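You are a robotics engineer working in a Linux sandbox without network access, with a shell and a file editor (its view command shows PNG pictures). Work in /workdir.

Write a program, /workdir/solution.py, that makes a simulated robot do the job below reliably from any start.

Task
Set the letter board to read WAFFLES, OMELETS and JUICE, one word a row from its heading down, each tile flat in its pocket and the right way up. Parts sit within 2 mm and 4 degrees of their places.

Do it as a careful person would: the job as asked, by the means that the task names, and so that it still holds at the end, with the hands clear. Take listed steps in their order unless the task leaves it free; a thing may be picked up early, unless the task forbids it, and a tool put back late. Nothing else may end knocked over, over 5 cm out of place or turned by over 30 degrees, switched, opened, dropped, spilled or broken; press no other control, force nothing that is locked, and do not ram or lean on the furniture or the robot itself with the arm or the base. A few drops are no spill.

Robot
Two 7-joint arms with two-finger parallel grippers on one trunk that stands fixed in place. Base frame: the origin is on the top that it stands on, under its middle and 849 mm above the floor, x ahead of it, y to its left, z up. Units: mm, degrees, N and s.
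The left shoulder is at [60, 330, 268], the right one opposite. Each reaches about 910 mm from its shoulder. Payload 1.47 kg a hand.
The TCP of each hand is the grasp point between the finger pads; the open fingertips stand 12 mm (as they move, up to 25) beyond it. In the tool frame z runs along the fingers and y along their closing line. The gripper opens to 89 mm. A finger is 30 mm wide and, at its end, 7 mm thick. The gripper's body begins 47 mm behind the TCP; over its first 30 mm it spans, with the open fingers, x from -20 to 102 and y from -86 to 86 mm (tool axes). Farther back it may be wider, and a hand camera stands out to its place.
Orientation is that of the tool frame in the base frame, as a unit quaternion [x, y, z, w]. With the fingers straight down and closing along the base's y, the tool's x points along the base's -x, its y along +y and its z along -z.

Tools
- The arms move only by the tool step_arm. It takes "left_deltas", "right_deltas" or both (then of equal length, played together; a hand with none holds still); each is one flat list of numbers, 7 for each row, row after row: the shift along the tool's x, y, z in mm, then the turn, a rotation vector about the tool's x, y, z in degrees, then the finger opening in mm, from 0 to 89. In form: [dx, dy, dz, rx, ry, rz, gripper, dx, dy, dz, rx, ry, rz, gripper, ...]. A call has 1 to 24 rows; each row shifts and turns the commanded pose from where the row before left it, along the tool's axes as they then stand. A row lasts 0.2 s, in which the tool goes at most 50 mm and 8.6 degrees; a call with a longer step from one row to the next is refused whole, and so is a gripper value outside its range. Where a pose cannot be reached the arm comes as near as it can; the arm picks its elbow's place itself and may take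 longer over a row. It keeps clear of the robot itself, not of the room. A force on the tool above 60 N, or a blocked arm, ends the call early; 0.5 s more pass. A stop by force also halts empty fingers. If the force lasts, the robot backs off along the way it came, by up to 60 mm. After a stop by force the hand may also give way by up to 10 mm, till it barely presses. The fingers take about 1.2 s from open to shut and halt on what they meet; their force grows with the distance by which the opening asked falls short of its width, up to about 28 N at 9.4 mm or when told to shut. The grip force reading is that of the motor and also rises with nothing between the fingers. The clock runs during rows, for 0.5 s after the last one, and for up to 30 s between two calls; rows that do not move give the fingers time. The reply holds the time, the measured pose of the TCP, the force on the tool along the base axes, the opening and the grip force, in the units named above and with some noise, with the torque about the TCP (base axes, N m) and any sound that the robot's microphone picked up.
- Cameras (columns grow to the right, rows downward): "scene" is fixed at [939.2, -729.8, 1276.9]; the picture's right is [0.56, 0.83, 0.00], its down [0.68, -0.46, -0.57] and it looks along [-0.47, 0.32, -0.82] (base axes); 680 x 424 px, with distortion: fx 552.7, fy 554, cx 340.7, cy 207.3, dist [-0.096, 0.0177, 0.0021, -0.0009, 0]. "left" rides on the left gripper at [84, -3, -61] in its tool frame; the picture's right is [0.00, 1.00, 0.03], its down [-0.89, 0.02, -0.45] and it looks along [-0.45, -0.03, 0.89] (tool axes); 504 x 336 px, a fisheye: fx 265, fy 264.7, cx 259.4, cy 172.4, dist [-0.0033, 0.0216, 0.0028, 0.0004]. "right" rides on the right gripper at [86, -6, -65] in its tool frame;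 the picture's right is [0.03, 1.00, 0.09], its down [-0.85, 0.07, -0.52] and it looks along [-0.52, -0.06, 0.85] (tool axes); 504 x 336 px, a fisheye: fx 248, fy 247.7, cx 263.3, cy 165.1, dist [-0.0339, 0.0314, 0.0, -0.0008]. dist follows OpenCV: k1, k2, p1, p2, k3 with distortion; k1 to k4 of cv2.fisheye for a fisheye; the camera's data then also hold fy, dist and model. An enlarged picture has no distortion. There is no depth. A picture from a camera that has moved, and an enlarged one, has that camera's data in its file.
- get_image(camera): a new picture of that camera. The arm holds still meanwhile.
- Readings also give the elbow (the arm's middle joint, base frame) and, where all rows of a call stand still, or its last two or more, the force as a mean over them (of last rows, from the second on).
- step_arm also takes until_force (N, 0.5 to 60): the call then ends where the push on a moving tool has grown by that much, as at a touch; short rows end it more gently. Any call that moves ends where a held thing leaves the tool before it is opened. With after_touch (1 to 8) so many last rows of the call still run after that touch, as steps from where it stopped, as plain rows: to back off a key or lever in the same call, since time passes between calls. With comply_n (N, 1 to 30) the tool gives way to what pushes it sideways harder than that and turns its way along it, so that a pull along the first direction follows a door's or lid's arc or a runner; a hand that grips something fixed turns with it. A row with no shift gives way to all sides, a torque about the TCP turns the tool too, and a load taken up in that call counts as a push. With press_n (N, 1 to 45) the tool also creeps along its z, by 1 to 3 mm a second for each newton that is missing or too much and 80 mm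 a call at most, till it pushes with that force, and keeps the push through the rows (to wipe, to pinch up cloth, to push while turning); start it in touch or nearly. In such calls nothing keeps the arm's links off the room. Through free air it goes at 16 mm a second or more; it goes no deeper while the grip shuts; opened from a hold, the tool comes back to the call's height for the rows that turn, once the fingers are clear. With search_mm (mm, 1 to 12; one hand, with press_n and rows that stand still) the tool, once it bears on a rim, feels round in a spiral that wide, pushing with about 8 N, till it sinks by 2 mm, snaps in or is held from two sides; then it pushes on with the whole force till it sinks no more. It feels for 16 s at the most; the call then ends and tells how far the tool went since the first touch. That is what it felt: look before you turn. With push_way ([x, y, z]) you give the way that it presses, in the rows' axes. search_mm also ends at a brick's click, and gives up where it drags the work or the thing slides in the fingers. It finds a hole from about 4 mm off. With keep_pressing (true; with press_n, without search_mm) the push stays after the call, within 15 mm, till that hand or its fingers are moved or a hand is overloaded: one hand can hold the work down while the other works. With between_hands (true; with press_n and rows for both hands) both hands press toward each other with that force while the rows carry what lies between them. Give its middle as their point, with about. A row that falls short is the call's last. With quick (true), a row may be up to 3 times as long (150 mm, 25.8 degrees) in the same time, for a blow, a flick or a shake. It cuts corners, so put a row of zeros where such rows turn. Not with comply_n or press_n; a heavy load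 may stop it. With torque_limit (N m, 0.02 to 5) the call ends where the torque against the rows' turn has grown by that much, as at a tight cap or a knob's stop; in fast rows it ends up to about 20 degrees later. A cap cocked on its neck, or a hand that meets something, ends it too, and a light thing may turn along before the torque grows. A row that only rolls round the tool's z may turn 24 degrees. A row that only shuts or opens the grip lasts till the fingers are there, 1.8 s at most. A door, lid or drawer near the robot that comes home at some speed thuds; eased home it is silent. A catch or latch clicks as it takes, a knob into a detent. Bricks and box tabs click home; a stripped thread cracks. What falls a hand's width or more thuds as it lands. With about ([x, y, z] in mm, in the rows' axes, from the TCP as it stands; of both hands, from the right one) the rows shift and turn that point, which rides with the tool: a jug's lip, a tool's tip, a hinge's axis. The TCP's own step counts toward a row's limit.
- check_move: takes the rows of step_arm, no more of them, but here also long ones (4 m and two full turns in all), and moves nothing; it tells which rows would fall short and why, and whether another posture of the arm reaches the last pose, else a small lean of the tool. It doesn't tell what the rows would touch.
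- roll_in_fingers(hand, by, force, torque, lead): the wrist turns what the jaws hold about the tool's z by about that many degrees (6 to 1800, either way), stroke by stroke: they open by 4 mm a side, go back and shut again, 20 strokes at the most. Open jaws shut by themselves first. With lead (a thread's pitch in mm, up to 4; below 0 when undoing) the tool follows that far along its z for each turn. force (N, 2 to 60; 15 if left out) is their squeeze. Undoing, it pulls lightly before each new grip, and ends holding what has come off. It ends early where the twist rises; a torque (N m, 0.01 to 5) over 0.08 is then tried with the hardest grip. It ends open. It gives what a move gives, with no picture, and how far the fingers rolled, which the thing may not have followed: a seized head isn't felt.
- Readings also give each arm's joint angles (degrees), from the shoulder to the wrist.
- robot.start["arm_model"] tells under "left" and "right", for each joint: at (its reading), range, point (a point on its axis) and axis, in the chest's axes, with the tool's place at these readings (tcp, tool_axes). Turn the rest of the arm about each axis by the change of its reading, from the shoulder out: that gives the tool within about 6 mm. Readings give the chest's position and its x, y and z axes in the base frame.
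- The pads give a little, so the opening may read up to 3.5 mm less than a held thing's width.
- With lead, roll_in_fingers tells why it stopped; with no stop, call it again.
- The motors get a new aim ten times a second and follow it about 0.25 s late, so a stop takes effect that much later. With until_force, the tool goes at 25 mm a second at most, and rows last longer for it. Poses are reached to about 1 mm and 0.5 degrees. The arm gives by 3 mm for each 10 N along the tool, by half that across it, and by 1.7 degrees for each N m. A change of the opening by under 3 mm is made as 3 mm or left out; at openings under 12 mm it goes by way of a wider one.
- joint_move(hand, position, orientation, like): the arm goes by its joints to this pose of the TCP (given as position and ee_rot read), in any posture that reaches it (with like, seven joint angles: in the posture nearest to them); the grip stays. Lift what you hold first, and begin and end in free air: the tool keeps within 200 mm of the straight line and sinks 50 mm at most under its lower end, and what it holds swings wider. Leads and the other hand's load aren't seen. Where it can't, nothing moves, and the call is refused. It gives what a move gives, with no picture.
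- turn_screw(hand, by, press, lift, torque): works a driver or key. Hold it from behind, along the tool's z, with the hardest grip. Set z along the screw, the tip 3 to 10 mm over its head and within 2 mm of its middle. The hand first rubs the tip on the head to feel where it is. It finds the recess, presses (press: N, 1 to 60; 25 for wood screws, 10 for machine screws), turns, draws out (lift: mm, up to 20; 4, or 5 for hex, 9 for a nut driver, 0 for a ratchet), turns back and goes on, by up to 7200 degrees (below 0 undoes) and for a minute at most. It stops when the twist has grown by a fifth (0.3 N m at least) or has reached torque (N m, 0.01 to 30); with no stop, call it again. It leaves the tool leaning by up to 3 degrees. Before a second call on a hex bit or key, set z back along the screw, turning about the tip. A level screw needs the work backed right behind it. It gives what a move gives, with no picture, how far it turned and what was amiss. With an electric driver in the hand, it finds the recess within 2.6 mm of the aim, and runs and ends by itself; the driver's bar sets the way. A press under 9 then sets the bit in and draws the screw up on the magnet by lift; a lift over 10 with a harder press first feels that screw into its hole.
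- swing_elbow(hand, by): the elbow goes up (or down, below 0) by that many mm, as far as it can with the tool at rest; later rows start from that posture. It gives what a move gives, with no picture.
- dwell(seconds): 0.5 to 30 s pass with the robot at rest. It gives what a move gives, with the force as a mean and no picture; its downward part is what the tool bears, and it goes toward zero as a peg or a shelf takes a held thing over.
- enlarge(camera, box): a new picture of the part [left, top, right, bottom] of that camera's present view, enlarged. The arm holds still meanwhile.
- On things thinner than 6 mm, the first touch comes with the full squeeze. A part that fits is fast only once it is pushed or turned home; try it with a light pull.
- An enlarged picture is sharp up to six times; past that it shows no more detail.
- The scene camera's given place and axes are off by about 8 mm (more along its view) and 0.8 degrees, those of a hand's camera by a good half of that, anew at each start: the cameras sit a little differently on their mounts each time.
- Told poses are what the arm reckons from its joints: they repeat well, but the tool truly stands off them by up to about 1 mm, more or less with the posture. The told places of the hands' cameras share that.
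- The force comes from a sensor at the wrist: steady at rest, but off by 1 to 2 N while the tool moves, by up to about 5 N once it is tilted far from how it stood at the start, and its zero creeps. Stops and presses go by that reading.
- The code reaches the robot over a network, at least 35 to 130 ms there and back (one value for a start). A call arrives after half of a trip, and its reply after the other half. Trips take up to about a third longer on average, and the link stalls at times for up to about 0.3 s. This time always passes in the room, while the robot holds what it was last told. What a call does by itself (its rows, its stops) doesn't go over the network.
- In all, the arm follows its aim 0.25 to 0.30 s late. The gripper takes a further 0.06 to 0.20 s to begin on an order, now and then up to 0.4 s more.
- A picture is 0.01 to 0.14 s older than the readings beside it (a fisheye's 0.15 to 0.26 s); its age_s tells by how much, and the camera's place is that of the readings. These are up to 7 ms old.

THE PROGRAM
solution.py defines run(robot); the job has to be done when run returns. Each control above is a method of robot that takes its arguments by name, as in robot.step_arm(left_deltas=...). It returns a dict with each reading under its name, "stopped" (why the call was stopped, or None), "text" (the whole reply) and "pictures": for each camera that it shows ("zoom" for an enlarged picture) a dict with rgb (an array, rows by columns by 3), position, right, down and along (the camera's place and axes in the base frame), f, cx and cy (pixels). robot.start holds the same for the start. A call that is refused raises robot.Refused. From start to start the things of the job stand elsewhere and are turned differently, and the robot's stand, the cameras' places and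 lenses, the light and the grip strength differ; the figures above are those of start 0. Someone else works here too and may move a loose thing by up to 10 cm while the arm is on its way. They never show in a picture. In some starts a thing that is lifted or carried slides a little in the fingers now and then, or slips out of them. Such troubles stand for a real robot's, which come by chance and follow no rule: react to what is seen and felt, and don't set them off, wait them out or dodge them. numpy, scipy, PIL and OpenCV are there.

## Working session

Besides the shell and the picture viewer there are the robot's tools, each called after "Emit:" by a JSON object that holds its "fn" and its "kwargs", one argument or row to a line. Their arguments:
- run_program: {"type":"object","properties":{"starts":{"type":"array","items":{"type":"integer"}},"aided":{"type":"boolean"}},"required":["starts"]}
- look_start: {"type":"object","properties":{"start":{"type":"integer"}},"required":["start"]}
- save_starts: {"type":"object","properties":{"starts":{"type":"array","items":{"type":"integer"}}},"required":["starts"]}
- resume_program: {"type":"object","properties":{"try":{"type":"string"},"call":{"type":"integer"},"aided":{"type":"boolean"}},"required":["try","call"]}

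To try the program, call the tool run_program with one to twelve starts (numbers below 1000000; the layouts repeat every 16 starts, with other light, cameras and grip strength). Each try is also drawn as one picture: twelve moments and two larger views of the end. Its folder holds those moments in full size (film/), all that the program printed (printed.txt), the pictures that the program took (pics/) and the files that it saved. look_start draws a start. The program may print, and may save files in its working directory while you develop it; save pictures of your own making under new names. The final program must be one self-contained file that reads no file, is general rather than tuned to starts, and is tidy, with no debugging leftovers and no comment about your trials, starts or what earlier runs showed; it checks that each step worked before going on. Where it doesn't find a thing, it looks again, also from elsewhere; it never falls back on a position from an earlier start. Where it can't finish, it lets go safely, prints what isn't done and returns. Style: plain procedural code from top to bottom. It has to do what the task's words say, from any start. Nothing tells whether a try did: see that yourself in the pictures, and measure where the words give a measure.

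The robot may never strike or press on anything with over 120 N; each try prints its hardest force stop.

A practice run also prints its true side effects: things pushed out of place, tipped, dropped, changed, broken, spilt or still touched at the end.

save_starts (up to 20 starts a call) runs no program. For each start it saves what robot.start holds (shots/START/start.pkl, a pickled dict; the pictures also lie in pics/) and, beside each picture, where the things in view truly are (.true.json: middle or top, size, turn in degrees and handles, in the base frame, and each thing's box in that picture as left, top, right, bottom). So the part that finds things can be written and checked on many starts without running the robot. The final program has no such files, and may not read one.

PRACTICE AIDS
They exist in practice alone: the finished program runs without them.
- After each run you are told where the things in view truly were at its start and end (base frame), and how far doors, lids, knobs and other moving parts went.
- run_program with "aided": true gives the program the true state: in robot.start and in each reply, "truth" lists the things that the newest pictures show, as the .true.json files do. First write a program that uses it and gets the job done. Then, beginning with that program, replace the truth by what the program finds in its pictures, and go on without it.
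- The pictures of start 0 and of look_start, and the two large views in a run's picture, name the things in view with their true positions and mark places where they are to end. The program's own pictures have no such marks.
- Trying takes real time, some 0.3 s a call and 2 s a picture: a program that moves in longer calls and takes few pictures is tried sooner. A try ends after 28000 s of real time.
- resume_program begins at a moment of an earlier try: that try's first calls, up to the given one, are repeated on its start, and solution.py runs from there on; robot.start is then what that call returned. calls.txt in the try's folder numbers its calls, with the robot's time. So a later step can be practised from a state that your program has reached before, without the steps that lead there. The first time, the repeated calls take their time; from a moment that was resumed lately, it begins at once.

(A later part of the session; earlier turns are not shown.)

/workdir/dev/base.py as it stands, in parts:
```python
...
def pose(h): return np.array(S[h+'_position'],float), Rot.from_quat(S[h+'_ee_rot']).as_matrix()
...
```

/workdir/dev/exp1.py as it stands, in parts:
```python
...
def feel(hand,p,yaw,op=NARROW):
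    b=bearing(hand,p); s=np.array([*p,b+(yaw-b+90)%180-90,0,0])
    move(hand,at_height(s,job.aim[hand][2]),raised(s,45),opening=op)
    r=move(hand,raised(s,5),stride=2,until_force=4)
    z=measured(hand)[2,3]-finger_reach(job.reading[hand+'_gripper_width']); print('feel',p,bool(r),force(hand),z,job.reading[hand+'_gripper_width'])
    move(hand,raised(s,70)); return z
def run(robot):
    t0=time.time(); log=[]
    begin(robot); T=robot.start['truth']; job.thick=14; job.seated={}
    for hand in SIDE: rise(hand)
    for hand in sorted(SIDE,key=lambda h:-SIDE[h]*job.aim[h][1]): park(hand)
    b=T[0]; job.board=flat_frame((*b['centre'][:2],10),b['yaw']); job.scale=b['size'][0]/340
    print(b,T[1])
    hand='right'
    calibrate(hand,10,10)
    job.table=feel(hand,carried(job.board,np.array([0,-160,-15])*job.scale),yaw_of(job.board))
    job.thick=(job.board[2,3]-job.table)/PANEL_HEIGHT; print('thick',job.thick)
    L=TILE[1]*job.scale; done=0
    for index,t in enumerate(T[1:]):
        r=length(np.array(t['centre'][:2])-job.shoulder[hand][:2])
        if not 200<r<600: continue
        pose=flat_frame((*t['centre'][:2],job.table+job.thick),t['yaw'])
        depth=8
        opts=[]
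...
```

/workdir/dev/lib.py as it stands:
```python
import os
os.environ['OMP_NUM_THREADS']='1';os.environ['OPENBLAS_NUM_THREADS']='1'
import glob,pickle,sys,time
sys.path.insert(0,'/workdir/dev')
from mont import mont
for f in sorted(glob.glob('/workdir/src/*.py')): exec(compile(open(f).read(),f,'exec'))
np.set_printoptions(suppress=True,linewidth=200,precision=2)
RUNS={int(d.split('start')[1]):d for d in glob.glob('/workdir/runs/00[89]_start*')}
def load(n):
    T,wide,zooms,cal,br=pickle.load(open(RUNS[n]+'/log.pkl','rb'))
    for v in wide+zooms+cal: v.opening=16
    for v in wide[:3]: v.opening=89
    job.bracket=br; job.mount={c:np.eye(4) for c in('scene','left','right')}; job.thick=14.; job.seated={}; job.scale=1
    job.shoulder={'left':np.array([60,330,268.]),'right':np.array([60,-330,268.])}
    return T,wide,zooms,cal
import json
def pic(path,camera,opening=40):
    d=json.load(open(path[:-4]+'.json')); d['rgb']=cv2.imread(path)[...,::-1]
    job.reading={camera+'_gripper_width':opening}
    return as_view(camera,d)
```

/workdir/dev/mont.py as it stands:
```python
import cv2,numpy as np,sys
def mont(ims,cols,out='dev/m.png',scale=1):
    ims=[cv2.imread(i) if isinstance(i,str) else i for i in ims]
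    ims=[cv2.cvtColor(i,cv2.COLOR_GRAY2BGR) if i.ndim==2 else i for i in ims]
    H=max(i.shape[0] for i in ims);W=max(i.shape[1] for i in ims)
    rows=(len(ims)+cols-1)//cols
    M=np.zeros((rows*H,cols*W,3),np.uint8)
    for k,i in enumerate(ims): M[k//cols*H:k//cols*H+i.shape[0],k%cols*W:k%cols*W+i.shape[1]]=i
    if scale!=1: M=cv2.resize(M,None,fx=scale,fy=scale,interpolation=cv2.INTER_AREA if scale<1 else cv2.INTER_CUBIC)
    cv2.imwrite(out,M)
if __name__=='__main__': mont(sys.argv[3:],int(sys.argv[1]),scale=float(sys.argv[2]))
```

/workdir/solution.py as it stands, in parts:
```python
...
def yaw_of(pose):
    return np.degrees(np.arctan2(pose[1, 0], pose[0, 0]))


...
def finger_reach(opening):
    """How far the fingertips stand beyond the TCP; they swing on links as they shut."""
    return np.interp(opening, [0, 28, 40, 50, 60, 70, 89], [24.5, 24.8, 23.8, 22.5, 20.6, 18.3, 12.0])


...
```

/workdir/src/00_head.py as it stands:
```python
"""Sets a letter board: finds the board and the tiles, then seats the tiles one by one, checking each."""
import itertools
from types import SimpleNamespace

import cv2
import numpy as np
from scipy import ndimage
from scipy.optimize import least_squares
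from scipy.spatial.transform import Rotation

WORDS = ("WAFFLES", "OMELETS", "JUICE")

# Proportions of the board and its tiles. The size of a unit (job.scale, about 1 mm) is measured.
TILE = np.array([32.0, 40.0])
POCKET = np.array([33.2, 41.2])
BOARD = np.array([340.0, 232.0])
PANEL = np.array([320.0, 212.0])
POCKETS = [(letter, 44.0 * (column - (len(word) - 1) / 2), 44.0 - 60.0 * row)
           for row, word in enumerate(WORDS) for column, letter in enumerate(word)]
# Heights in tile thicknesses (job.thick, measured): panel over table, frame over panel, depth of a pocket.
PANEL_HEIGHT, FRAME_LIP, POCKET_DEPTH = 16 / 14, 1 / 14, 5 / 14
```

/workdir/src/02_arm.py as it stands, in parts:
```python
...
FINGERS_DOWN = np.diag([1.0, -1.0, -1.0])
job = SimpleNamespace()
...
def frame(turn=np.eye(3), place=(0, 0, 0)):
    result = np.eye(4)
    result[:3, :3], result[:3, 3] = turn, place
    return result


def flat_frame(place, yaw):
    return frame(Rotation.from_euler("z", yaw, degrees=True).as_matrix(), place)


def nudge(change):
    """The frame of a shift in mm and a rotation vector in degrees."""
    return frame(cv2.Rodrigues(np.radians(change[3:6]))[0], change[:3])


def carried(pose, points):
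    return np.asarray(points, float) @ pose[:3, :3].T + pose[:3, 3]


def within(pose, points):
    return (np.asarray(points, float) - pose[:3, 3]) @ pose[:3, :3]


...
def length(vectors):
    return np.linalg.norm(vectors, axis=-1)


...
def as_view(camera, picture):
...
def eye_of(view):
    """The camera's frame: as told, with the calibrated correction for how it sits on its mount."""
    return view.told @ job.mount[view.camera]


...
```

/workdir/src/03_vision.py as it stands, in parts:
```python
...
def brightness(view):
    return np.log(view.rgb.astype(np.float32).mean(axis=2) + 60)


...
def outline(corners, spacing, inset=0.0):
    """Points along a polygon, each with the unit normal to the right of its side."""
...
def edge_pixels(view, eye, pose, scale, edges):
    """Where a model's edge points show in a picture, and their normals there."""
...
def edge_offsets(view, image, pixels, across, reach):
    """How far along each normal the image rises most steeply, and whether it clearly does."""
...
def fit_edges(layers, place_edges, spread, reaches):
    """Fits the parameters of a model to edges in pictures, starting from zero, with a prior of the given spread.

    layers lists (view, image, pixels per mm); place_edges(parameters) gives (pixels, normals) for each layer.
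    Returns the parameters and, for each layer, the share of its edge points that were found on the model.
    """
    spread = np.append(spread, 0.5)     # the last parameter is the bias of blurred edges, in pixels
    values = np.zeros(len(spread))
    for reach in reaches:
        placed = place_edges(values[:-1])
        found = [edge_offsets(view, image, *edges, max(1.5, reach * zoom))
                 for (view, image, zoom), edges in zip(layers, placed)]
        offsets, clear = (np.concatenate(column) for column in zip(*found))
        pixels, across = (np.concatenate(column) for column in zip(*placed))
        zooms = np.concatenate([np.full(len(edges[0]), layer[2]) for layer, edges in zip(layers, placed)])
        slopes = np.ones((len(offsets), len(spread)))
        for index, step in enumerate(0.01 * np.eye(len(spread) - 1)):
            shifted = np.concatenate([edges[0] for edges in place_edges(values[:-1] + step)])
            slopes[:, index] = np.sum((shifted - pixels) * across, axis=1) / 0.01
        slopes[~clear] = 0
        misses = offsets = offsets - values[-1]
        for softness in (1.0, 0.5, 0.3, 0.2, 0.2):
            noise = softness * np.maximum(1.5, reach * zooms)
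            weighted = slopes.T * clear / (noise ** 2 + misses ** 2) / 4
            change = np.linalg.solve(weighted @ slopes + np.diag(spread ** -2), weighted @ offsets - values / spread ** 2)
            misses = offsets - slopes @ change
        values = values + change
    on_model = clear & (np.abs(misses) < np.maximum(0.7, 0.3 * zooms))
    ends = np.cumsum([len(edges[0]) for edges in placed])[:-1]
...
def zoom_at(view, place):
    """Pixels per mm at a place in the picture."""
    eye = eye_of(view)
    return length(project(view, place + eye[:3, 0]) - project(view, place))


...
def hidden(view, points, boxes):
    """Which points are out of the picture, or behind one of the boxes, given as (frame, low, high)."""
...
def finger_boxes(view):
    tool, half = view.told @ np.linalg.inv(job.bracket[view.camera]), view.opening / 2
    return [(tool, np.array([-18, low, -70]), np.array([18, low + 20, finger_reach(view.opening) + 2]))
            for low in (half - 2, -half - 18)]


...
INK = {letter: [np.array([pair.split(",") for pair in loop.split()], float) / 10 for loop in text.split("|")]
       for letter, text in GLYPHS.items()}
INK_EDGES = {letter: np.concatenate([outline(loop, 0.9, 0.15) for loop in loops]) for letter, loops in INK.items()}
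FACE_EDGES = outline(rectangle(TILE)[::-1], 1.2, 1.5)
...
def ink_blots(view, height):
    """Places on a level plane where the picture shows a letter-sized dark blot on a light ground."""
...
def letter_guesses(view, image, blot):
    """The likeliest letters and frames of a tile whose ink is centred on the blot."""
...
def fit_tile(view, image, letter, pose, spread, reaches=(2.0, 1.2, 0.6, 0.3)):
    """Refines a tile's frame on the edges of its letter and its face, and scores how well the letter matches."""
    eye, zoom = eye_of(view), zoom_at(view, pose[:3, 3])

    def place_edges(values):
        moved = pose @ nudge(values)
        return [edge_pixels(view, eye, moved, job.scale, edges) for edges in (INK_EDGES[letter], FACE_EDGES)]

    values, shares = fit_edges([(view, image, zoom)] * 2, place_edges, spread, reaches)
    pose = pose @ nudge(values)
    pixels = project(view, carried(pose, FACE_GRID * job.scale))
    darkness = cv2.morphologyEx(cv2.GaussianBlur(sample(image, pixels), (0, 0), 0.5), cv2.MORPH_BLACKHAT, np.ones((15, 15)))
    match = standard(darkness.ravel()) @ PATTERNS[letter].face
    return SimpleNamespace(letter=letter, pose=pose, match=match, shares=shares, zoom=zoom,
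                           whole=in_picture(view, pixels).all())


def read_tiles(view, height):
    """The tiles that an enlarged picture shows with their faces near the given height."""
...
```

View /workdir/dev/m.png

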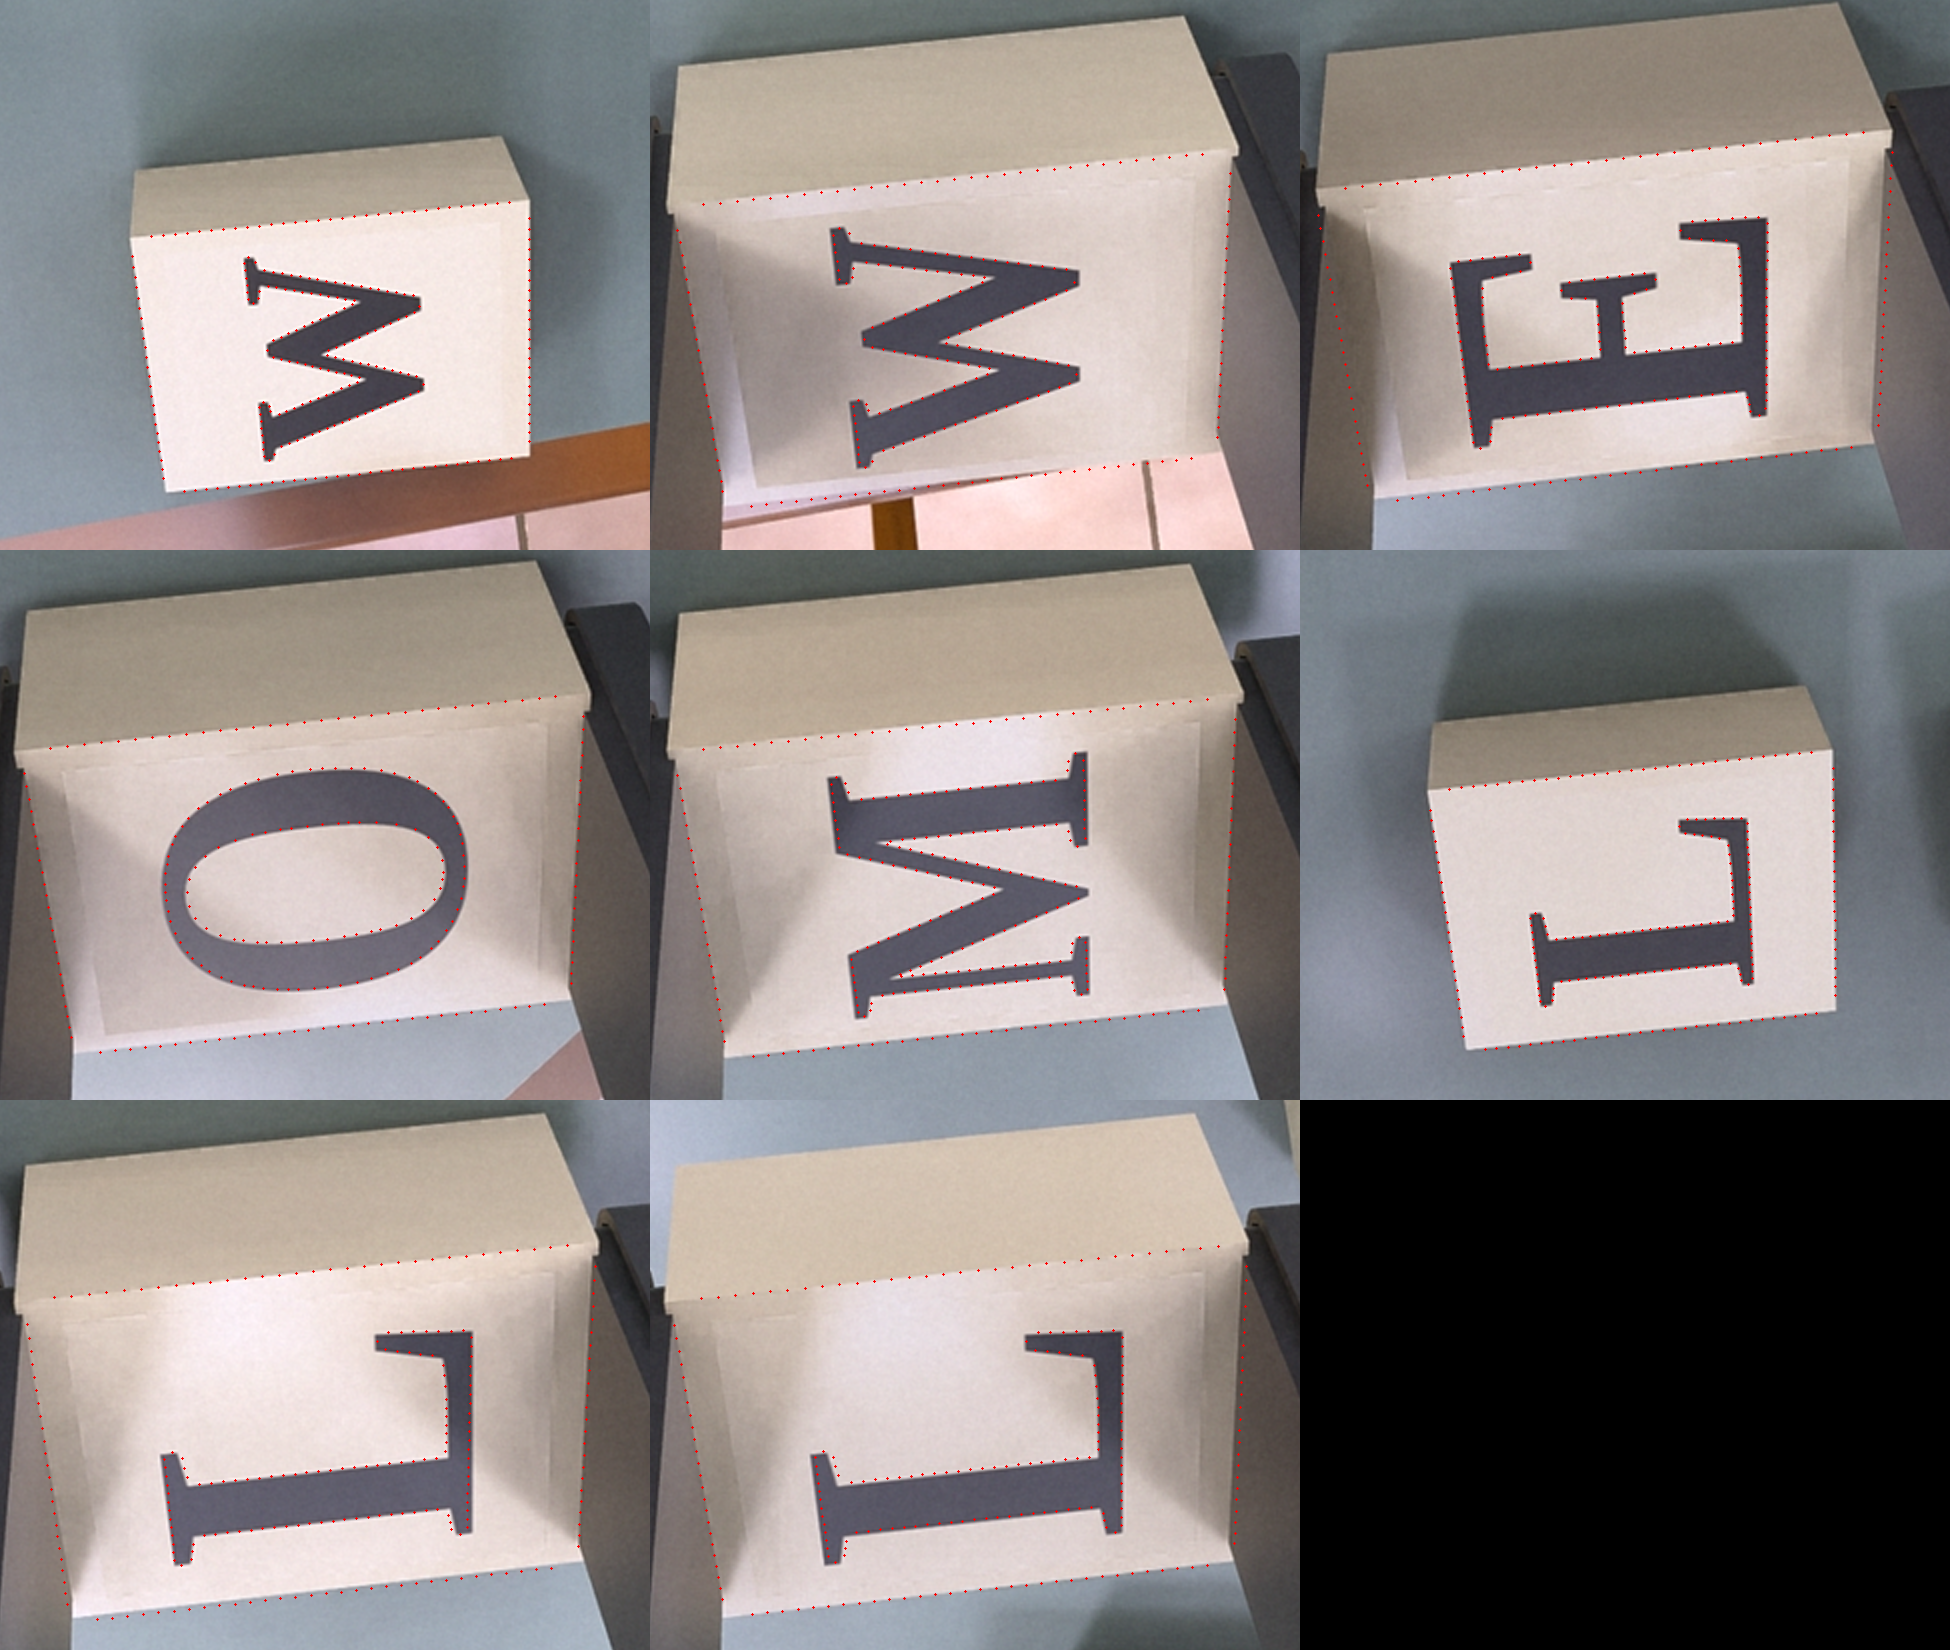

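```bash
cd /workdir/dev; cat e.py g.py; tail -30 ../runs/007_start3/solution.py
```

```text
import sys; sys.path.insert(0,'dev')
from base import *; from mont import mont
from scipy.optimize import least_squares
from scipy.ndimage import gaussian_filter1d
def cam(p,m):
    R=np.array([p['right'],p['down'],p['along']]).T
    return p['position']+R@m[:3], R@cv2.Rodrigues(np.radians(m[3:6]))[0], p['f']*(1+m[6]/100)
def pj(p,m,X):
    t,R,f=cam(p,m); c=(X-t)@R
    return c[:,:2]/np.maximum(c[:,2:],1)*f+[p['cx']+OFF,p['cy']+OFF]
OFF=0
def edges(g,u,n,rng):
    s=np.arange(-rng-2,rng+2.01,.5); t=np.stack([-n[:,1],n[:,0]],1)
    pr=0
    for k in(-2,-1,0,1,2):
        m=(u[:,None]+n[:,None]*s[None,:,None]+k*t[:,None]).astype(np.float32)
        pr=pr+cv2.remap(g,m,None,cv2.INTER_CUBIC,borderMode=cv2.BORDER_REPLICATE)/5
    d=gaussian_filter1d(pr,1.5,axis=1,order=1)*2
    i=np.argmax(d[:,4:-4],1)+4; r=np.arange(len(u)); a,b,c=d[r,i-1],d[r,i],d[r,i+1]
    ok=(b>=a)&(b>=c)&(b>0.02)&(u.min(1)>5)&(u.max(1)<499)
    return s[i]+.5*np.clip(.5*(a-c)/(a-2*b+c-1e-9),-1,1),ok
P=[(i,j) for j in range(3) for i in (range(-3,4) if j<2 else range(-2,3))]
E=np.array([(i,j,nx+a*abs(ny),ny+a*abs(nx),nx,ny) for i,j in P for nx,ny in[(1,0),(-1,0),(0,1),(0,-1)] for a in(-.6,-.2,.2,.6)])
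def model(x):
    R=Rot.from_euler('zyx',[x[3],x[8],x[9]],degrees=True).as_matrix()
    X=np.stack([E[:,0]*44+E[:,2]*x[6]/2,(43-E[:,1]*x[5])+E[:,3]*x[7]/2,0*E[:,0]],1)*x[4]
    return X@R.T+x[:3], np.c_[E[:,4:],0*E[:,0]]@R.T
if __name__=='__main__':
  for run in sys.argv[1:]:
   for fixf,OFF in((1,0),(0,0)):
    T,L=pickle.load(open(f'runs/{run}/log.pkl','rb'));b=T[0]
    V=[(r['pictures']['zoom'],int(r['hand']=='right')) for tag,s,r in L if tag=='board']
    G=[np.log(p['rgb'].astype(np.float32).mean(2)+10) for p,h in V]
    x=np.r_[b['centre'][:2],b['foot_top_z'][1]-3,b['yaw'],b['size'][0]/340,60,33,41,0,0,np.zeros(14),0]
    for rng in(9,6,3,2,2):
        obs=[];X,N=model(x)
        for (p,h),g in zip(V,G):
            m=x[10+7*h:17+7*h];u=pj(p,m,X);t=pj(p,m,X+np.cross([0,0,.1],N))-u;n=np.stack([-t[:,1],t[:,0]],1);n/=np.linalg.norm(n,axis=1)[:,None]
            n*=np.sign(np.sum(n*(pj(p,m,X+.1*N)-u),1))[:,None]
            o,ok=edges(g,u,n,rng);obs.append((ok,(u+n*o[:,None])[ok],n[ok]))
        def res(x,split=False):
            X,N=model(x)
            r=[np.sum((pj(p,x[10+7*h:17+7*h],X[ok])-u)*n,1)+x[24] for (p,h),(ok,u,n) in zip(V,obs)]
            if split: return r
            return np.concatenate(r+[x[[16,23]]*(1000 if fixf or rng>3 else .01),(x[5:8]-[60,33,41])*(100 if rng>3 else 0),x[8:10]*100])
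        x=least_squares(res,x,loss='soft_l1',f_scale=.2,x_scale='jac').x
    print(run,OFF,b['centre'],b['size'],b['foot_top_z'],'\n',np.round(x[:10],3),np.round(x[24],2),'\n',np.round(x[10:17],2),np.round(x[17:24],2),'\n',[float(np.round(np.median(np.abs(r)),2)) for r in res(x,True)])
    pickle.dump(x,open(f'dev/cal_{run}_{fixf}_{OFF}.pkl','wb'))
import sys; sys.path.insert(0,'dev')
from e import *
np.set_printoptions(suppress=True,linewidth=200,precision=2)
D=pickle.load(open('dev/tiles.pkl','rb'))
W=dict(U=(457,293),I=(496,-285),C=(186,-89))
sc=346/340
B=np.array([(16*(nx+a*abs(ny)),20*(ny+a*abs(nx)),nx,ny) for nx,ny in[(1,0),(-1,0),(0,1),(0,-1)] for a in np.linspace(-.85,.85,15)])
def rect(p,m,x,k,hw=16,hh=20):
    u,v=np.meshgrid((np.arange(2*hw*k)+.5)/k-hw,hh-(np.arange(2*hh*k)+.5)/k)
    X=sc*np.stack([u,v,0*u],-1).reshape(-1,3)@Rot.from_euler('z',x[3],degrees=True).as_matrix().T+x[:3]
    return cv2.remap(p['rgb'].astype(np.float32).mean(2),pj(p,m,X).reshape(*u.shape,2).astype(np.float32),None,cv2.INTER_CUBIC)
acc={};first={};poses=[]
for n,(k,p,m,t) in enumerate(D):
    x=np.r_[t['centre'][:2],12,t['yaw'],1]
    if k in W:
        if k not in first:
            im=rect(p,m,np.r_[W[k],12,0],5,32,32); cs,_=cv2.findContours((im>165).astype(np.uint8),cv2.RETR_EXTERNAL,cv2.CHAIN_APPROX_NONE)
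            (cx,cy),(w,h),a=cv2.minAreaRect(max(cs,key=cv2.contourArea))
            first[k]=np.r_[W[k][0]+(cx/5-32)*sc,W[k][1]-(cy/5-32)*sc,12,-a+(90 if w>h else 0)+dict(U=180,I=0,C=180)[k],1]
        x=first[k].copy()
    g=p['rgb'].astype(np.float32).mean(2)/200
    def mod(x):
        R=Rot.from_euler('z',x[3],degrees=True).as_matrix(); return sc*np.c_[B[:,0]*x[4],B[:,1],0*B[:,0]]@R.T+x[:3],np.c_[B[:,2:],0*B[:,0]]@R.T
    for rng in(18,6,2):
        X,N=mod(x);u=pj(p,m,X);tt=pj(p,m,X+np.cross([0,0,.1],N))-u;nn=np.stack([-tt[:,1],tt[:,0]],1);nn/=np.linalg.norm(nn,axis=1)[:,None]
        nn*=-np.sign(np.sum(nn*(pj(p,m,X+.1*N)-u),1))[:,None]
        o,ok=edges(g,u,nn,rng);u=u+nn*o[:,None]
        f=least_squares(lambda x:np.sum((pj(p,m,mod(x)[0])-u)*nn,1)[ok],x,loss='cauchy',f_scale=.3 if rng<10 else 3);x=f.x
    poses.append(x)
    if n%9==0: print(k,x,np.median(np.abs(f.fun)).round(2),x[4].round(4))
    if n%3<2:
        im=rect(p,m,x,20); bg=cv2.GaussianBlur(cv2.morphologyEx(cv2.GaussianBlur(im,(0,0),4),cv2.MORPH_CLOSE,np.ones((181,181))),(0,0),20); d=np.percentile(im/bg,6)
        acc.setdefault(k.upper(),[]).append(np.clip((1-im/bg)/(1-d),0,1))
pickle.dump(poses,open('dev/tileposes.pkl','wb'))
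out={};ims=[]
for k,v in acc.items():
    a=cv2.GaussianBlur(np.mean(v,0),(0,0),1); a[:30]=0;a[-30:]=0;a[:,:30]=0;a[:,-30:]=0
    big=cv2.resize(a,None,fx=4,fy=4,interpolation=cv2.INTER_CUBIC)
    cs,_=cv2.findContours((big>.5).astype(np.uint8),cv2.RETR_LIST,cv2.CHAIN_APPROX_NONE)
    cs=sorted([c for c in cs if len(c)>300],key=len,reverse=True)
    ps=[cv2.approxPolyDP(c,7,True)[:,0] for c in cs]
    out[k]=[np.round(np.c_[(q[:,0]+.5)/80-16,20-(q[:,1]+.5)/80]*10).astype(int) for q in ps]
    al=np.vstack(cs)[:,0]; print(k,[len(q) for q in ps],(al.min(0)/80-[16,20]),(al.max(0)/80-[16,20]),np.abs(v[0]-v[1]).mean().round(3),np.abs(a-a[::-1,::-1]).mean().round(3))
    im=cv2.cvtColor((255-a*200).astype(np.uint8),cv2.COLOR_GRAY2BGR); cv2.polylines(im,[q//4 for q in ps],True,(0,0,255),2); ims.append(im)
pickle.dump(out,open('dev/glyphs.pkl','wb')); mont(ims,7,scale=.3)
    for k in('right','down','along'): p[k]=Q@p[k]
    return p
def zoom(robot,h,X,tag):
    u=proj(cam_now(robot,h),X); lo=np.clip(u.min(0),0,[503,335]);hi=np.clip(u.max(0),0,[504,336])
    r=robot.enlarge(camera=h,box=[int(lo[0]),int(lo[1]),int(hi[0]),int(hi[1])]); r['box']=(lo,hi); r['hand']=h
    LOG.append((tag,dict(S),r)); return r
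def run(robot):
    upd(robot.start)
    T=robot.start['truth']; b=T[0]; c=np.array(b['centre']); Rb=Rot.from_euler('z',b['yaw'],degrees=True).as_matrix()
    C=np.array([c+Rb@[i*90,j*90,0] for i in(-1,1) for j in(-1,1)])
    W=dict(W=(526,-408),A=(422,348),F=(354,433),L=(555,-280),E=(386,-211),S=(402,227),O=(384,-387),M=(269,-266),T=(401,-299),J=(535,313),U=(457,293),I=(496,-285),C=(186,-89),s=(465,-232))
    for h,o,s in(('left','right',1),('right','left',-1)):
        jm(robot,o,[260,-s*380,320],down(180))
        for k,(yaw,pitch,d) in enumerate([(180,25,240),(90,10,230),(270,10,230),(180,0,180),(135,0,170),(225,30,170)]):
            R=down(yaw-s*30,pitch); p=c-R@(np.array([90,0,-63])+d*np.array([-.42,0,.9]))
            if k==0: jm(robot,h,p,R)
            else: move(robot,h,p,R,89)
            upd(robot.dwell(seconds=0.6)); zoom(robot,h,C,'board')
        for k,t in W.items():
            x=np.array([*t,12.])
            if x[1]*s>0:
                az=np.degrees(np.arctan2(x[1]-s*330,x[0]-60))
                for n,(a,pitch,v) in enumerate([(-120,15,[-.26,0,.96]),(120,15,[-.26,0,.96]),(60,0,[-.6,0,.8])]):
                    R=down(180+az+a,pitch); p=x-R@(np.array([90,0,-63])+(180 if n<2 else 165)*np.array(v))
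                    if n<2: jm(robot,h,p+[0,0,90],R)
                    move(robot,h,p,R,89); upd(robot.dwell(seconds=0.6))
                    zoom(robot,h,x+[[36,0,0],[-36,0,0],[0,36,0],[0,-36,0],[25,25,0],[-25,25,0],[25,-25,0],[-25,-25,0]],'tile'+k)
                    move(robot,h,p+[0,0,90],R,89)
        p,R=pose(h); move(robot,h,[p[0],p[1],250],R,89)
    pickle.dump((T,LOG),open('log.pkl','wb'))
```

```bash
cd /workdir/dev; cat > t3.py <<'EOF'
from lib import *
D=pickle.load(open('tiles.pkl','rb')); X=pickle.load(open('tileposes.pkl','rb')); job.scale=346/340; job.thick=16.3; job.reading={}
for n,((k,p,m,t),x) in enumerate(zip(D,X)):
    job.mount={'c':nudge(m[:6])}; v=as_view('c',p); im=brightness(v); pose=flat_frame(x[:3],x[3]); eye=eye_of(v); zoom=zoom_at(v,x[:3])
    out=[]
    for edges,sp in((FACE_EDGES,[3,3,3,.01,.01,3]),(INK_EDGES[k.upper()],[3,3,.001,.01,.01,3]),(INK_EDGES[k.upper()],[3,3,3,.01,.01,3])):
        val,sh=fit_edges([(v,im,zoom)],lambda q:[edge_pixels(v,eye,pose@nudge(q),job.scale,edges)],sp,(1,.5,.3,.3))
        if edges is FACE_EDGES: pose=pose@nudge(val)
        out.append(val)
    e=within(pose,eye[:3,3]); s=-e[:2]/e[2]
    print(k,s,out[1][[0,1,5]],'h',round(out[1][:2]@s/(s@s),2) if n%3==2 else '', 'dz',out[2][2].round(2),sh[0].round(2))
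EOF
python t3.py
```

```text
A [-0.01  0.01] [-0.    0.01  0.02] h  dz 0.31 0.95
A [0.02 0.  ] [0.   0.01 0.01] h  dz 0.35 0.95
A [0.67 0.35] [0.15 0.09 0.07] h 0.23 dz 0.22 0.95
F [ 0.02 -0.  ] [-0.02  0.02 -0.01] h  dz 0.23 0.91
F [-0.01 -0.01] [-0.02  0.02 -0.01] h  dz 0.11 0.88
F [-0.29 -0.69] [-0.09 -0.15 -0.04] h 0.23 dz 0.15 0.9
S [0.02 0.  ] [-0.01  0.    0.09] h  dz 0.54 0.89
S [-0.   -0.02] [-0.02 -0.    0.04] h  dz 0.49 0.92
S [ 0.09 -0.74] [ 0.   -0.17  0.03] h 0.22 dz 0.31 0.89
J [ 0.   -0.02] [0.01 0.01 0.06] h  dz 0.15 0.91
J [-0.02  0.01] [0.01 0.02 0.08] h  dz 0.21 0.89
J [-0.73 -0.13] [-0.16 -0.02  0.1 ] h 0.21 dz 0.05 0.87
U [-0.01 -0.06] [-0.01 -0.   -0.04] h  dz 0.45 0.84
U [ 0.01 -0.03] [-0.01  0.   -0.02] h  dz 0.41 0.91
U [-0.4   0.56] [-0.11  0.14 -0.05] h 0.26 dz 0.43 0.83
W [0.02 0.02] [ 0.01  0.05 -0.13] h  dz 0.69 0.88
W [ 0.01 -0.02] [ 0.01  0.02 -0.1 ] h  dz 0.67 0.87
W [-0.65  0.37] [-0.15  0.1  -0.15] h 0.24 dz 0.72 0.92
L [-0.02 -0.03] [-0.02 -0.03  0.01] h  dz 0.54 0.96
L [-0.02  0.03] [-0.03 -0.01  0.02] h  dz 0.57 0.97
L [ 0.62 -0.4 ] [ 0.12 -0.1  -0.02] h 0.21 dz 0.59 0.98
E [0.01 0.03] [-0.02  0.01  0.04] h  dz 0.53 0.95
E [ 0.02 -0.02] [-0.01 -0.    0.04] h  dz 0.52 0.97
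E [-0.74  0.14] [-0.21  0.04 -0.01] h 0.28 dz 0.89 0.94
O [ 0.01 -0.03] [ 0.01 -0.01  0.02] h  dz 0.21 0.94
O [-0.02  0.  ] [-0.01 -0.01  0.01] h  dz 0.25 0.91
O [0.72 0.21] [0.12 0.22 0.29] h 0.23 dz -2.47 0.97
M [-0.01 -0.02] [ 0.01  0.01 -0.01] h  dz 0.3 0.79
M [-0.02  0.02] [0.   0.02 0.  ] h  dz 0.38 0.83
M [ 0.7  -0.28] [ 0.18 -0.05 -0.06] h 0.24 dz 0.71 0.86
T [-0.03  0.02] [0.02 0.01 0.04] h  dz 0.42 0.97
T [0.02 0.02] [0.03 0.02 0.04] h  dz 0.37 0.96
T [-0.37 -0.65] [-0.05 -0.13  0.1 ] h 0.19 dz 0.31 0.98
I [-0.01  0.01] [0.02 0.01 0.  ] h  dz 0.11 0.99
I [ 0.04 -0.  ] [ 0.04  0.02 -0.  ] h  dz 0.06 1.0
I [-0.49 -0.57] [-0.09 -0.12 -0.01] h 0.19 dz 0.16 1.0
C [0.02 0.  ] [ 0.05 -0.1  -0.77] h  dz 0.12 0.11
C [ 0.   -0.04] [ 0.29 -0.21 -1.1 ] h  dz 0.23 0.14
C [-0.53  0.5 ] [ 0.07 -0.06  0.6 ] h -0.13 dz 0.17 0.15
s [-0.03 -0.01] [-0.02 -0.01  0.18] h  dz 0.51 0.92
s [0.01 0.03] [-0.01  0.01  0.07] h  dz 0.51 0.97
s [ 0.17 -0.72] [ 0.03 -0.17  0.09] h 0.23 dz 0.41 0.93
```

```bash
cd /workdir && python - <<'EOF'
s=open('src/03_vision.py').read()
s=s.replace('''        found = [edge_offsets(view, image, *edges, max(1.5, reach * zoom))
                 for (view, image, zoom), edges in zip(layers, placed)]''','''        found = [edge_offsets(view, image, pixels + values[-1] * across, across, max(1.5, reach * zoom))
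                 for (view, image, zoom), (pixels, across) in zip(layers, placed)]''')
s=s.replace("misses = offsets = offsets - values[-1]","misses = offsets")
s=s.replace('''INK_EDGES = {letter: np.concatenate([outline(loop, 0.9, 0.15) for loop in loops]) for letter, loops in INK.items()}''','''INK_EDGES = {letter: np.concatenate([outline(loop, 0.9, 0.15) for loop in loops]) + [0, 0, LABEL, 0, 0, 0]
             for letter, loops in INK.items()}''')
s=s.replace('''    eye, zoom = eye_of(view), zoom_at(view, pose[:3, 3])

    def place_edges(values):
        moved = pose @ nudge(values)
        return [edge_pixels(view, eye, moved, job.scale, edges) for edges in (INK_EDGES[letter], FACE_EDGES)]

    values, shares = fit_edges([(view, image, zoom)] * 2, place_edges, spread, reaches)''','''    eye, zoom = eye_of(view), zoom_at(view, pose[:3, 3])
    contour = FACE_EDGES.copy()
    facing = np.sum((within(pose, eye[:3, 3]) - contour[:, :3] * job.scale) * contour[:, 3:], axis=1) < 0
    contour[facing, 2] = -job.thick / job.scale
    contour = contour[~hidden(view, carried(pose, contour[:, :3] * job.scale), finger_boxes(view))]
    parts = [edges for edges in (INK_EDGES[letter], contour) if len(edges)]

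    def place_edges(values):
        return [edge_pixels(view, eye, pose @ nudge(values), job.scale, edges) for edges in parts]

    values, shares = fit_edges([(view, image, zoom)] * len(parts), place_edges, spread, reaches)''')
s=s.replace("on the edges of its letter and its face,","on the edges of its letter and its contour,")
open('src/03_vision.py','w').write(s)
s=open('src/00_head.py').read().replace("POCKET = np","LABEL = 0.2\nPOCKET = np"); open('src/00_head.py','w').write(s)
EOF
cd dev; cat > t2.py <<'EOF'
from lib import *
_,job.mount,job.bracket,job.board,job.scale,job.thick=pickle.load(open('../runs/012_start3/log.pkl','rb'))
P=sorted(glob.glob('../runs/012_start3/pics/*zoom.png'))[-30:]
for k in range(30):
    v=pic(P[k],'right',54.7 if k%5==0 else 40.8); tool=v.told@np.linalg.inv(job.bracket['right']); depth=[12,8,12,8,6,10][k//5]
    h=tool[2,3]-23.7+depth-(55 if k%5==0 else 0)
    for f in read_tiles(v,h):
        D=np.linalg.inv(tool@frame(FINGERS_DOWN))@f.pose
        print(k,f.letter,round(f.match,3),np.array(f.shares),D[:3,3]+[0,0,tool[2,3]-h],Rotation.from_matrix(D[:3,:3]).as_euler('zxy',degrees=True))
EOF
python t2.py
```

```text
0 W 0.987 [0.89 0.55] [-0.31 -0.74  0.57] [-0.   -0.3   0.36]
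1 W 0.955 [0.86 0.75] [-3.13  0.6  -2.22] [-0.26 -0.01  1.48]
2 W 0.957 [0.84 0.6 ] [-3.15  0.6  -2.23] [-0.24 -0.03  1.65]
3 W 0.961 [0.83 0.98] [-3.21  0.61 -2.29] [-0.28  0.03  1.48]
4 W 0.957 [0.86 0.59] [-3.45  0.61 -4.58] [-0.15 -0.12  0.64]
5 E 0.987 [0.9  0.71] [1.11 0.66 0.79] [ 0.43 -0.04 -0.24]
6 E 0.947 [0.77 0.48] [ 0.42  0.53 -0.31] [ 0.11 -0.09 -0.18]
8 E 0.966 [0.71 0.49] [ 0.36  0.52 -0.36] [ 0.03  0.   -0.11]
10 O 0.991 [0.8  0.66] [-1.32  0.66 -0.98] [-178.59   -1.2     0.96]
11 O 0.941 [0.72 0.85] [-2.23  0.52 -1.78] [-179.91   -0.33    1.36]
13 O 0.941 [0.71 0.9 ] [-2.31  0.6  -1.84] [-179.98   -0.3     1.32]
15 M 0.987 [0.89 0.56] [0.76 0.2  0.1 ] [-0.06 -0.4  -0.07]
16 M 0.939 [0.8  0.93] [-3.01  0.37 -2.34] [-0.74  0.3   1.16]
17 M 0.942 [0.78 0.93] [-3.13  0.37 -2.46] [ 0.8  -1.11  1.24]
18 M 0.946 [0.78 0.77] [-3.02  0.43 -2.37] [ 1.04 -1.28  1.21]
19 M 0.942 [0.75 0.97] [-3.15  0.35 -2.47] [ 0.62 -0.95  1.23]
20 L 0.99 [0.85 0.5 ] [-0.71  0.21  1.48] [ 0.28  0.14 -0.16]
21 L 0.939 [0.74 1.  ] [-2.67  0.01 -1.85] [-0.1   0.14  1.12]
22 L 0.935 [0.71 1.  ] [-2.72  0.   -1.91] [-0.04  0.08  1.19]
23 L 0.939 [0.76 0.97] [-2.68  0.01 -1.85] [-0.04  0.07  1.13]
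24 L 0.938 [0.71 0.98] [-2.71  0.   -1.89] [-0.03  0.07  1.14]
25 E 0.987 [0.86 0.72] [0.33 0.04 1.96] [-0.48  0.23 -0.26]
27 E 0.955 [0.82 0.23] [1.06 0.56 0.78] [ 0.06 -0.46  0.1 ]
29 E 0.954 [0.83 0.21] [1.05 0.57 0.78] [ 0.16 -0.5   0.1 ]
```

```bash
cd /workdir/dev; cat > t3.py <<'EOF'
from lib import *
_,job.mount,job.bracket,job.board,job.scale,job.thick=pickle.load(open('../runs/012_start3/log.pkl','rb'))
P=sorted(glob.glob('../runs/012_start3/pics/*zoom.png'))[-30:]
for k in range(30):
    v=pic(P[k],'right',54.7 if k%5==0 else 40.8); tool=v.told@np.linalg.inv(job.bracket['right']); depth=[12,8,12,8,6,10][k//5]
    h=tool[2,3]-23.7+depth-(55 if k%5==0 else 0); im=brightness(v); eye=eye_of(v); L='WEOMLE'[k//5]
    b=min(ink_blots(v,h),key=lambda b:length(b[:2]-tool[:2,3])); pose=[p for l,p in letter_guesses(v,im,b) if l==L][0]; zoom=zoom_at(v,b)
    for it in range(2):
        val,sh=fit_edges([(v,im,zoom)],lambda q:[edge_pixels(v,eye,pose@nudge(q),job.scale,INK_EDGES[L])],[10,10,10,.01,.01,10],(2,1,.5,.3,.3)); pose=pose@nudge(val)
    D=np.linalg.inv(tool@frame(FINGERS_DOWN))@pose; sx=np.sign(D[0,0]); out=[]
    for ax,sg,z in((0,sx,0),(0,sx,-16.3),(0,-sx,0),(1,1,0),(1,-1,0)):
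        E=FACE_EDGES[FACE_EDGES[:,3+ax]==-sg]+[0,0,z/job.scale,0,0,0]
        px,ac=edge_pixels(v,eye,pose,job.scale,E); p2,_=edge_pixels(v,eye,pose,job.scale,E+np.c_[E[:,3:],0*E[:,3:]])
        o,c=edge_offsets(v,np.exp(im)/200,px,ac,10); out.append(-np.median((o/np.sum((p2-px)*ac,1))[c]) if c.sum()>10 else np.nan)
    print(k,L,sh[0].round(2),D[:3,3]+[0,0,tool[2,3]-h],'near top, near bottom, far, +y, -y (outward units)',np.array(out))
EOF
python t3.py
```

```text
0 W 0.95 [ 0.11 -0.7   1.19] near top, near bottom, far, +y, -y (outward units) [-0.03 -0.68 -0.04 -0.1  -0.03]
1 W 0.98 [-0.35  0.58  0.14] near top, near bottom, far, +y, -y (outward units) [-0.01 -1.03  0.06 -0.56 -0.5 ]
2 W 0.95 [0.24 0.57 0.63] near top, near bottom, far, +y, -y (outward units) [-0.02 -1.26 -0.   -0.65 -0.66]
3 W 0.98 [-0.2   0.57  0.26] near top, near bottom, far, +y, -y (outward units) [  nan -1.1  -0.04 -0.58 -0.55]
4 W 0.92 [-1.79  0.59 -3.14] near top, near bottom, far, +y, -y (outward units) [-0.03 -0.63 -0.12 -0.38 -0.16]
5 E 0.94 [1.25 0.67 1.  ] near top, near bottom, far, +y, -y (outward units) [ 0.02 -0.61 -0.05 -0.03 -0.04]
6 E 0.92 [ 0.39  0.52 -0.33] near top, near bottom, far, +y, -y (outward units) [ 0.04 -0.95 -0.06 -0.3  -0.5 ]
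7 E 0.92 [ 0.4   0.52 -0.33] near top, near bottom, far, +y, -y (outward units) [  nan -0.95 -0.05 -0.45 -0.51]
8 E 0.93 [ 0.33  0.52 -0.39] near top, near bottom, far, +y, -y (outward units) [  nan -0.89 -0.1  -0.47 -0.49]
9 E 0.87 [ 0.35  0.52 -0.37] near top, near bottom, far, +y, -y (outward units) [-0.02 -0.9  -0.13 -0.29 -0.51]
10 O 0.96 [-0.22  0.7   0.57] near top, near bottom, far, +y, -y (outward units) [ 0.04 -0.63  0.   -0.01 -0.02]
11 O 0.96 [0.3  0.56 0.38] near top, near bottom, far, +y, -y (outward units) [ 0.05 -0.97 -0.02 -0.46 -0.51]
12 O 0.96 [0.31 0.56 0.39] near top, near bottom, far, +y, -y (outward units) [ 0.04 -0.99 -0.02 -0.47 -0.51]
13 O 0.9 [0.38 0.55 0.45] near top, near bottom, far, +y, -y (outward units) [ 0.05 -0.99 -0.   -0.47 -0.57]
14 O 0.95 [0.3  0.56 0.38] near top, near bottom, far, +y, -y (outward units) [ 0.04 -0.98 -0.02 -0.46 -0.52]
15 M 0.94 [0.84 0.21 0.21] near top, near bottom, far, +y, -y (outward units) [-0.01 -0.57 -0.02 -0.03  0.02]
16 M 0.96 [-0.51  0.54 -0.12] near top, near bottom, far, +y, -y (outward units) [-0.01 -0.91 -0.07 -0.5  -0.41]
17 M 0.93 [-0.51  0.54 -0.12] near top, near bottom, far, +y, -y (outward units) [-0.02 -0.92 -0.07 -0.5  -0.4 ]
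18 M 0.93 [-0.53  0.54 -0.13] near top, near bottom, far, +y, -y (outward units) [-0.01 -0.9  -0.07 -0.51 -0.37]
19 M 0.93 [-0.59  0.53 -0.18] near top, near bottom, far, +y, -y (outward units) [-0.01 -0.88 -0.08 -0.5  -0.37]
20 L 0.96 [-0.58  0.21  1.67] near top, near bottom, far, +y, -y (outward units) [ 0.01 -0.6  -0.06 -0.04 -0.03]
21 L 0.97 [-0.12  0.47  0.46] near top, near bottom, far, +y, -y (outward units) [ 0.02 -0.93 -0.08 -0.47 -0.49]
22 L 0.98 [-0.07  0.49  0.49] near top, near bottom, far, +y, -y (outward units) [-0.06 -0.95 -0.14 -0.45 -0.52]
23 L 0.93 [-0.12  0.49  0.45] near top, near bottom, far, +y, -y (outward units) [-0.08 -0.92 -0.15 -0.44 -0.51]
24 L 0.95 [-0.07  0.48  0.5 ] near top, near bottom, far, +y, -y (outward units) [-0.01 -0.96 -0.1  -0.46 -0.51]
25 E 0.95 [0.51 0.04 2.23] near top, near bottom, far, +y, -y (outward units) [ 0.03 -0.63 -0.04 -0.04 -0.06]
26 E 0.91 [1.1  0.56 0.83] near top, near bottom, far, +y, -y (outward units) [ 0.05 -0.97 -0.07 -0.46 -0.45]
27 E 0.95 [1.12 0.56 0.83] near top, near bottom, far, +y, -y (outward units) [  nan -0.98 -0.13 -0.54 -0.46]
28 E 0.87 [1.2  0.57 0.91] near top, near bottom, far, +y, -y (outward units) [  nan -1.03  0.05 -0.52 -0.52]
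29 E 0.88 [1.   0.56 0.73] near top, near bottom, far, +y, -y (outward units) [  nan -0.91 -0.22 -0.41 -0.45]
```

```bash
cd /workdir && python - <<'EOF'
s=open('src/03_vision.py').read()
a=s.index("    contour = FACE_EDGES.copy()"); b=s.index("    parts = [edges for edges in (INK_EDGES")
s=s[:a]+'''    contour = FACE_EDGES[~hidden(view, carried(pose, FACE_EDGES[:, :3] * job.scale), finger_boxes(view))]
'''+s[b:]
s=s.replace("np.array([18, low + 20, finger_reach(view.opening) + 2]))\n            for low in (half - 2, -half - 18)]","np.array([18, low + 21, finger_reach(view.opening) + 2]))\n            for low in (half - 3, -half - 18)]")
open('src/03_vision.py','w').write(s)
s=open('dev/exp1.py').read()
s=s.replace("        depth=8\n","        depth=9\n        if not done:\n            feel(hand,pose[:3,3],t['yaw'],8); feel(hand,carried(job.board,np.array([0,-16,0])*job.scale),yaw_of(job.board)+90,8)\n")
s=s.replace("hand='right'","hand='right' if b['centre'][1]<50 else 'left'").replace("np.array([0,-160,-15])*job.scale","np.array([0,160 if b['yaw']<0 else -160,-15])*job.scale").replace("    print(b,T[1])\n","    print(b['size'],b['foot_top_z'],T[1]['size'],T[1]['foot_top_z'])\n")
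open('dev/exp1.py','w').write(s)
EOF
cd dev; python t2.py | cut -c1-100; cd ..; cat src/0[0-3]*.py dev/exp1.py > solution.py; python -c "import solution"
```

```text
0 W 0.987 [0.9  0.97] [-0.26 -0.75  0.64] [-0.04 -0.17  0.27]
1 W 0.958 [0.97 0.77] [-0.17  0.58  0.28] [-0.3   0.04 -0.05]
2 W 0.959 [0.95 0.37] [-0.24  0.58  0.22] [-0.29 -0.01  0.01]
3 W 0.96 [0.95 0.49] [-0.18  0.57  0.27] [-0.31  0.03 -0.11]
4 W 0.961 [0.95 0.33] [-0.59  0.57 -2.09] [-0.27 -0.01 -0.96]
5 E 0.986 [0.94 1.  ] [1.15 0.66 0.81] [ 0.44 -0.04 -0.11]
6 E 0.945 [0.92 0.98] [ 0.44  0.52 -0.31] [-0.01  0.03 -0.08]
7 E 0.948 [0.92 0.33] [ 0.4   0.52 -0.33] [ 0.03 -0.02 -0.09]
8 E 0.966 [0.93 0.51] [ 0.39  0.52 -0.33] [-0.    0.02 -0.13]
9 E 0.948 [0.94 0.24] [ 0.4   0.52 -0.33] [ 0.02 -0.01 -0.11]
10 O 0.99 [1. 1.] [-0.33  0.7   0.4 ] [-179.45   -0.28    0.08]
11 O 0.955 [0.81 0.79] [0.31 0.3  0.21] [ 0.21 -0.3   0.36]
12 O 0.955 [0.89 0.45] [0.52 0.3  0.35] [ 0.85 -0.23 -0.03]
13 O 0.954 [0.84 0.81] [0.34 0.3  0.24] [ 0.51 -0.41  0.24]
14 O 0.954 [0.89 0.38] [0.52 0.3  0.35] [ 0.8  -0.29 -0.05]
15 M 0.986 [0.94 1.  ] [0.76 0.2  0.1 ] [-0.08 -0.33 -0.09]
16 M 0.949 [0.96 0.98] [-0.28  0.56  0.08] [ 0.   -0.37 -0.25]
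17 M 0.948 [0.95 0.75] [-0.31  0.55  0.05] [-0.01 -0.35 -0.24]
18 M 0.954 [0.96 1.  ] [-0.31  0.55  0.06] [ 0.01 -0.37 -0.21]
19 M 0.948 [0.96 0.75] [-0.31  0.55  0.06] [-0.01 -0.35 -0.23]
20 L 0.99 [0.98 1.  ] [-0.67  0.21  1.52] [ 0.28  0.12 -0.07]
21 L 0.957 [1. 1.] [0.01 0.5  0.56] [ 0.11 -0.1  -0.17]
22 L 0.954 [0.99 0.77] [0.   0.5  0.56] [ 0.14 -0.12 -0.18]
23 L 0.959 [0.99 1.  ] [0.01 0.5  0.56] [ 0.1  -0.09 -0.15]
24 L 0.957 [0.99 0.77] [0.   0.5  0.56] [ 0.12 -0.12 -0.18]
25 E 0.985 [0.91 1.  ] [0.36 0.04 1.98] [-0.48  0.24 -0.14]
26 E 0.951 [0.9  0.86] [1.1  0.56 0.81] [ 0.01 -0.37  0.14]
27 E 0.954 [0.9  0.26] [1.07 0.57 0.79] [ 0.03 -0.41  0.09]
28 E 0.953 [0.94 0.47] [1.08 0.57 0.8 ] [ 0.05 -0.38  0.07]
29 E 0.954 [0.9  0.32] [1.06 0.57 0.78] [ 0.03 -0.4   0.08]
```

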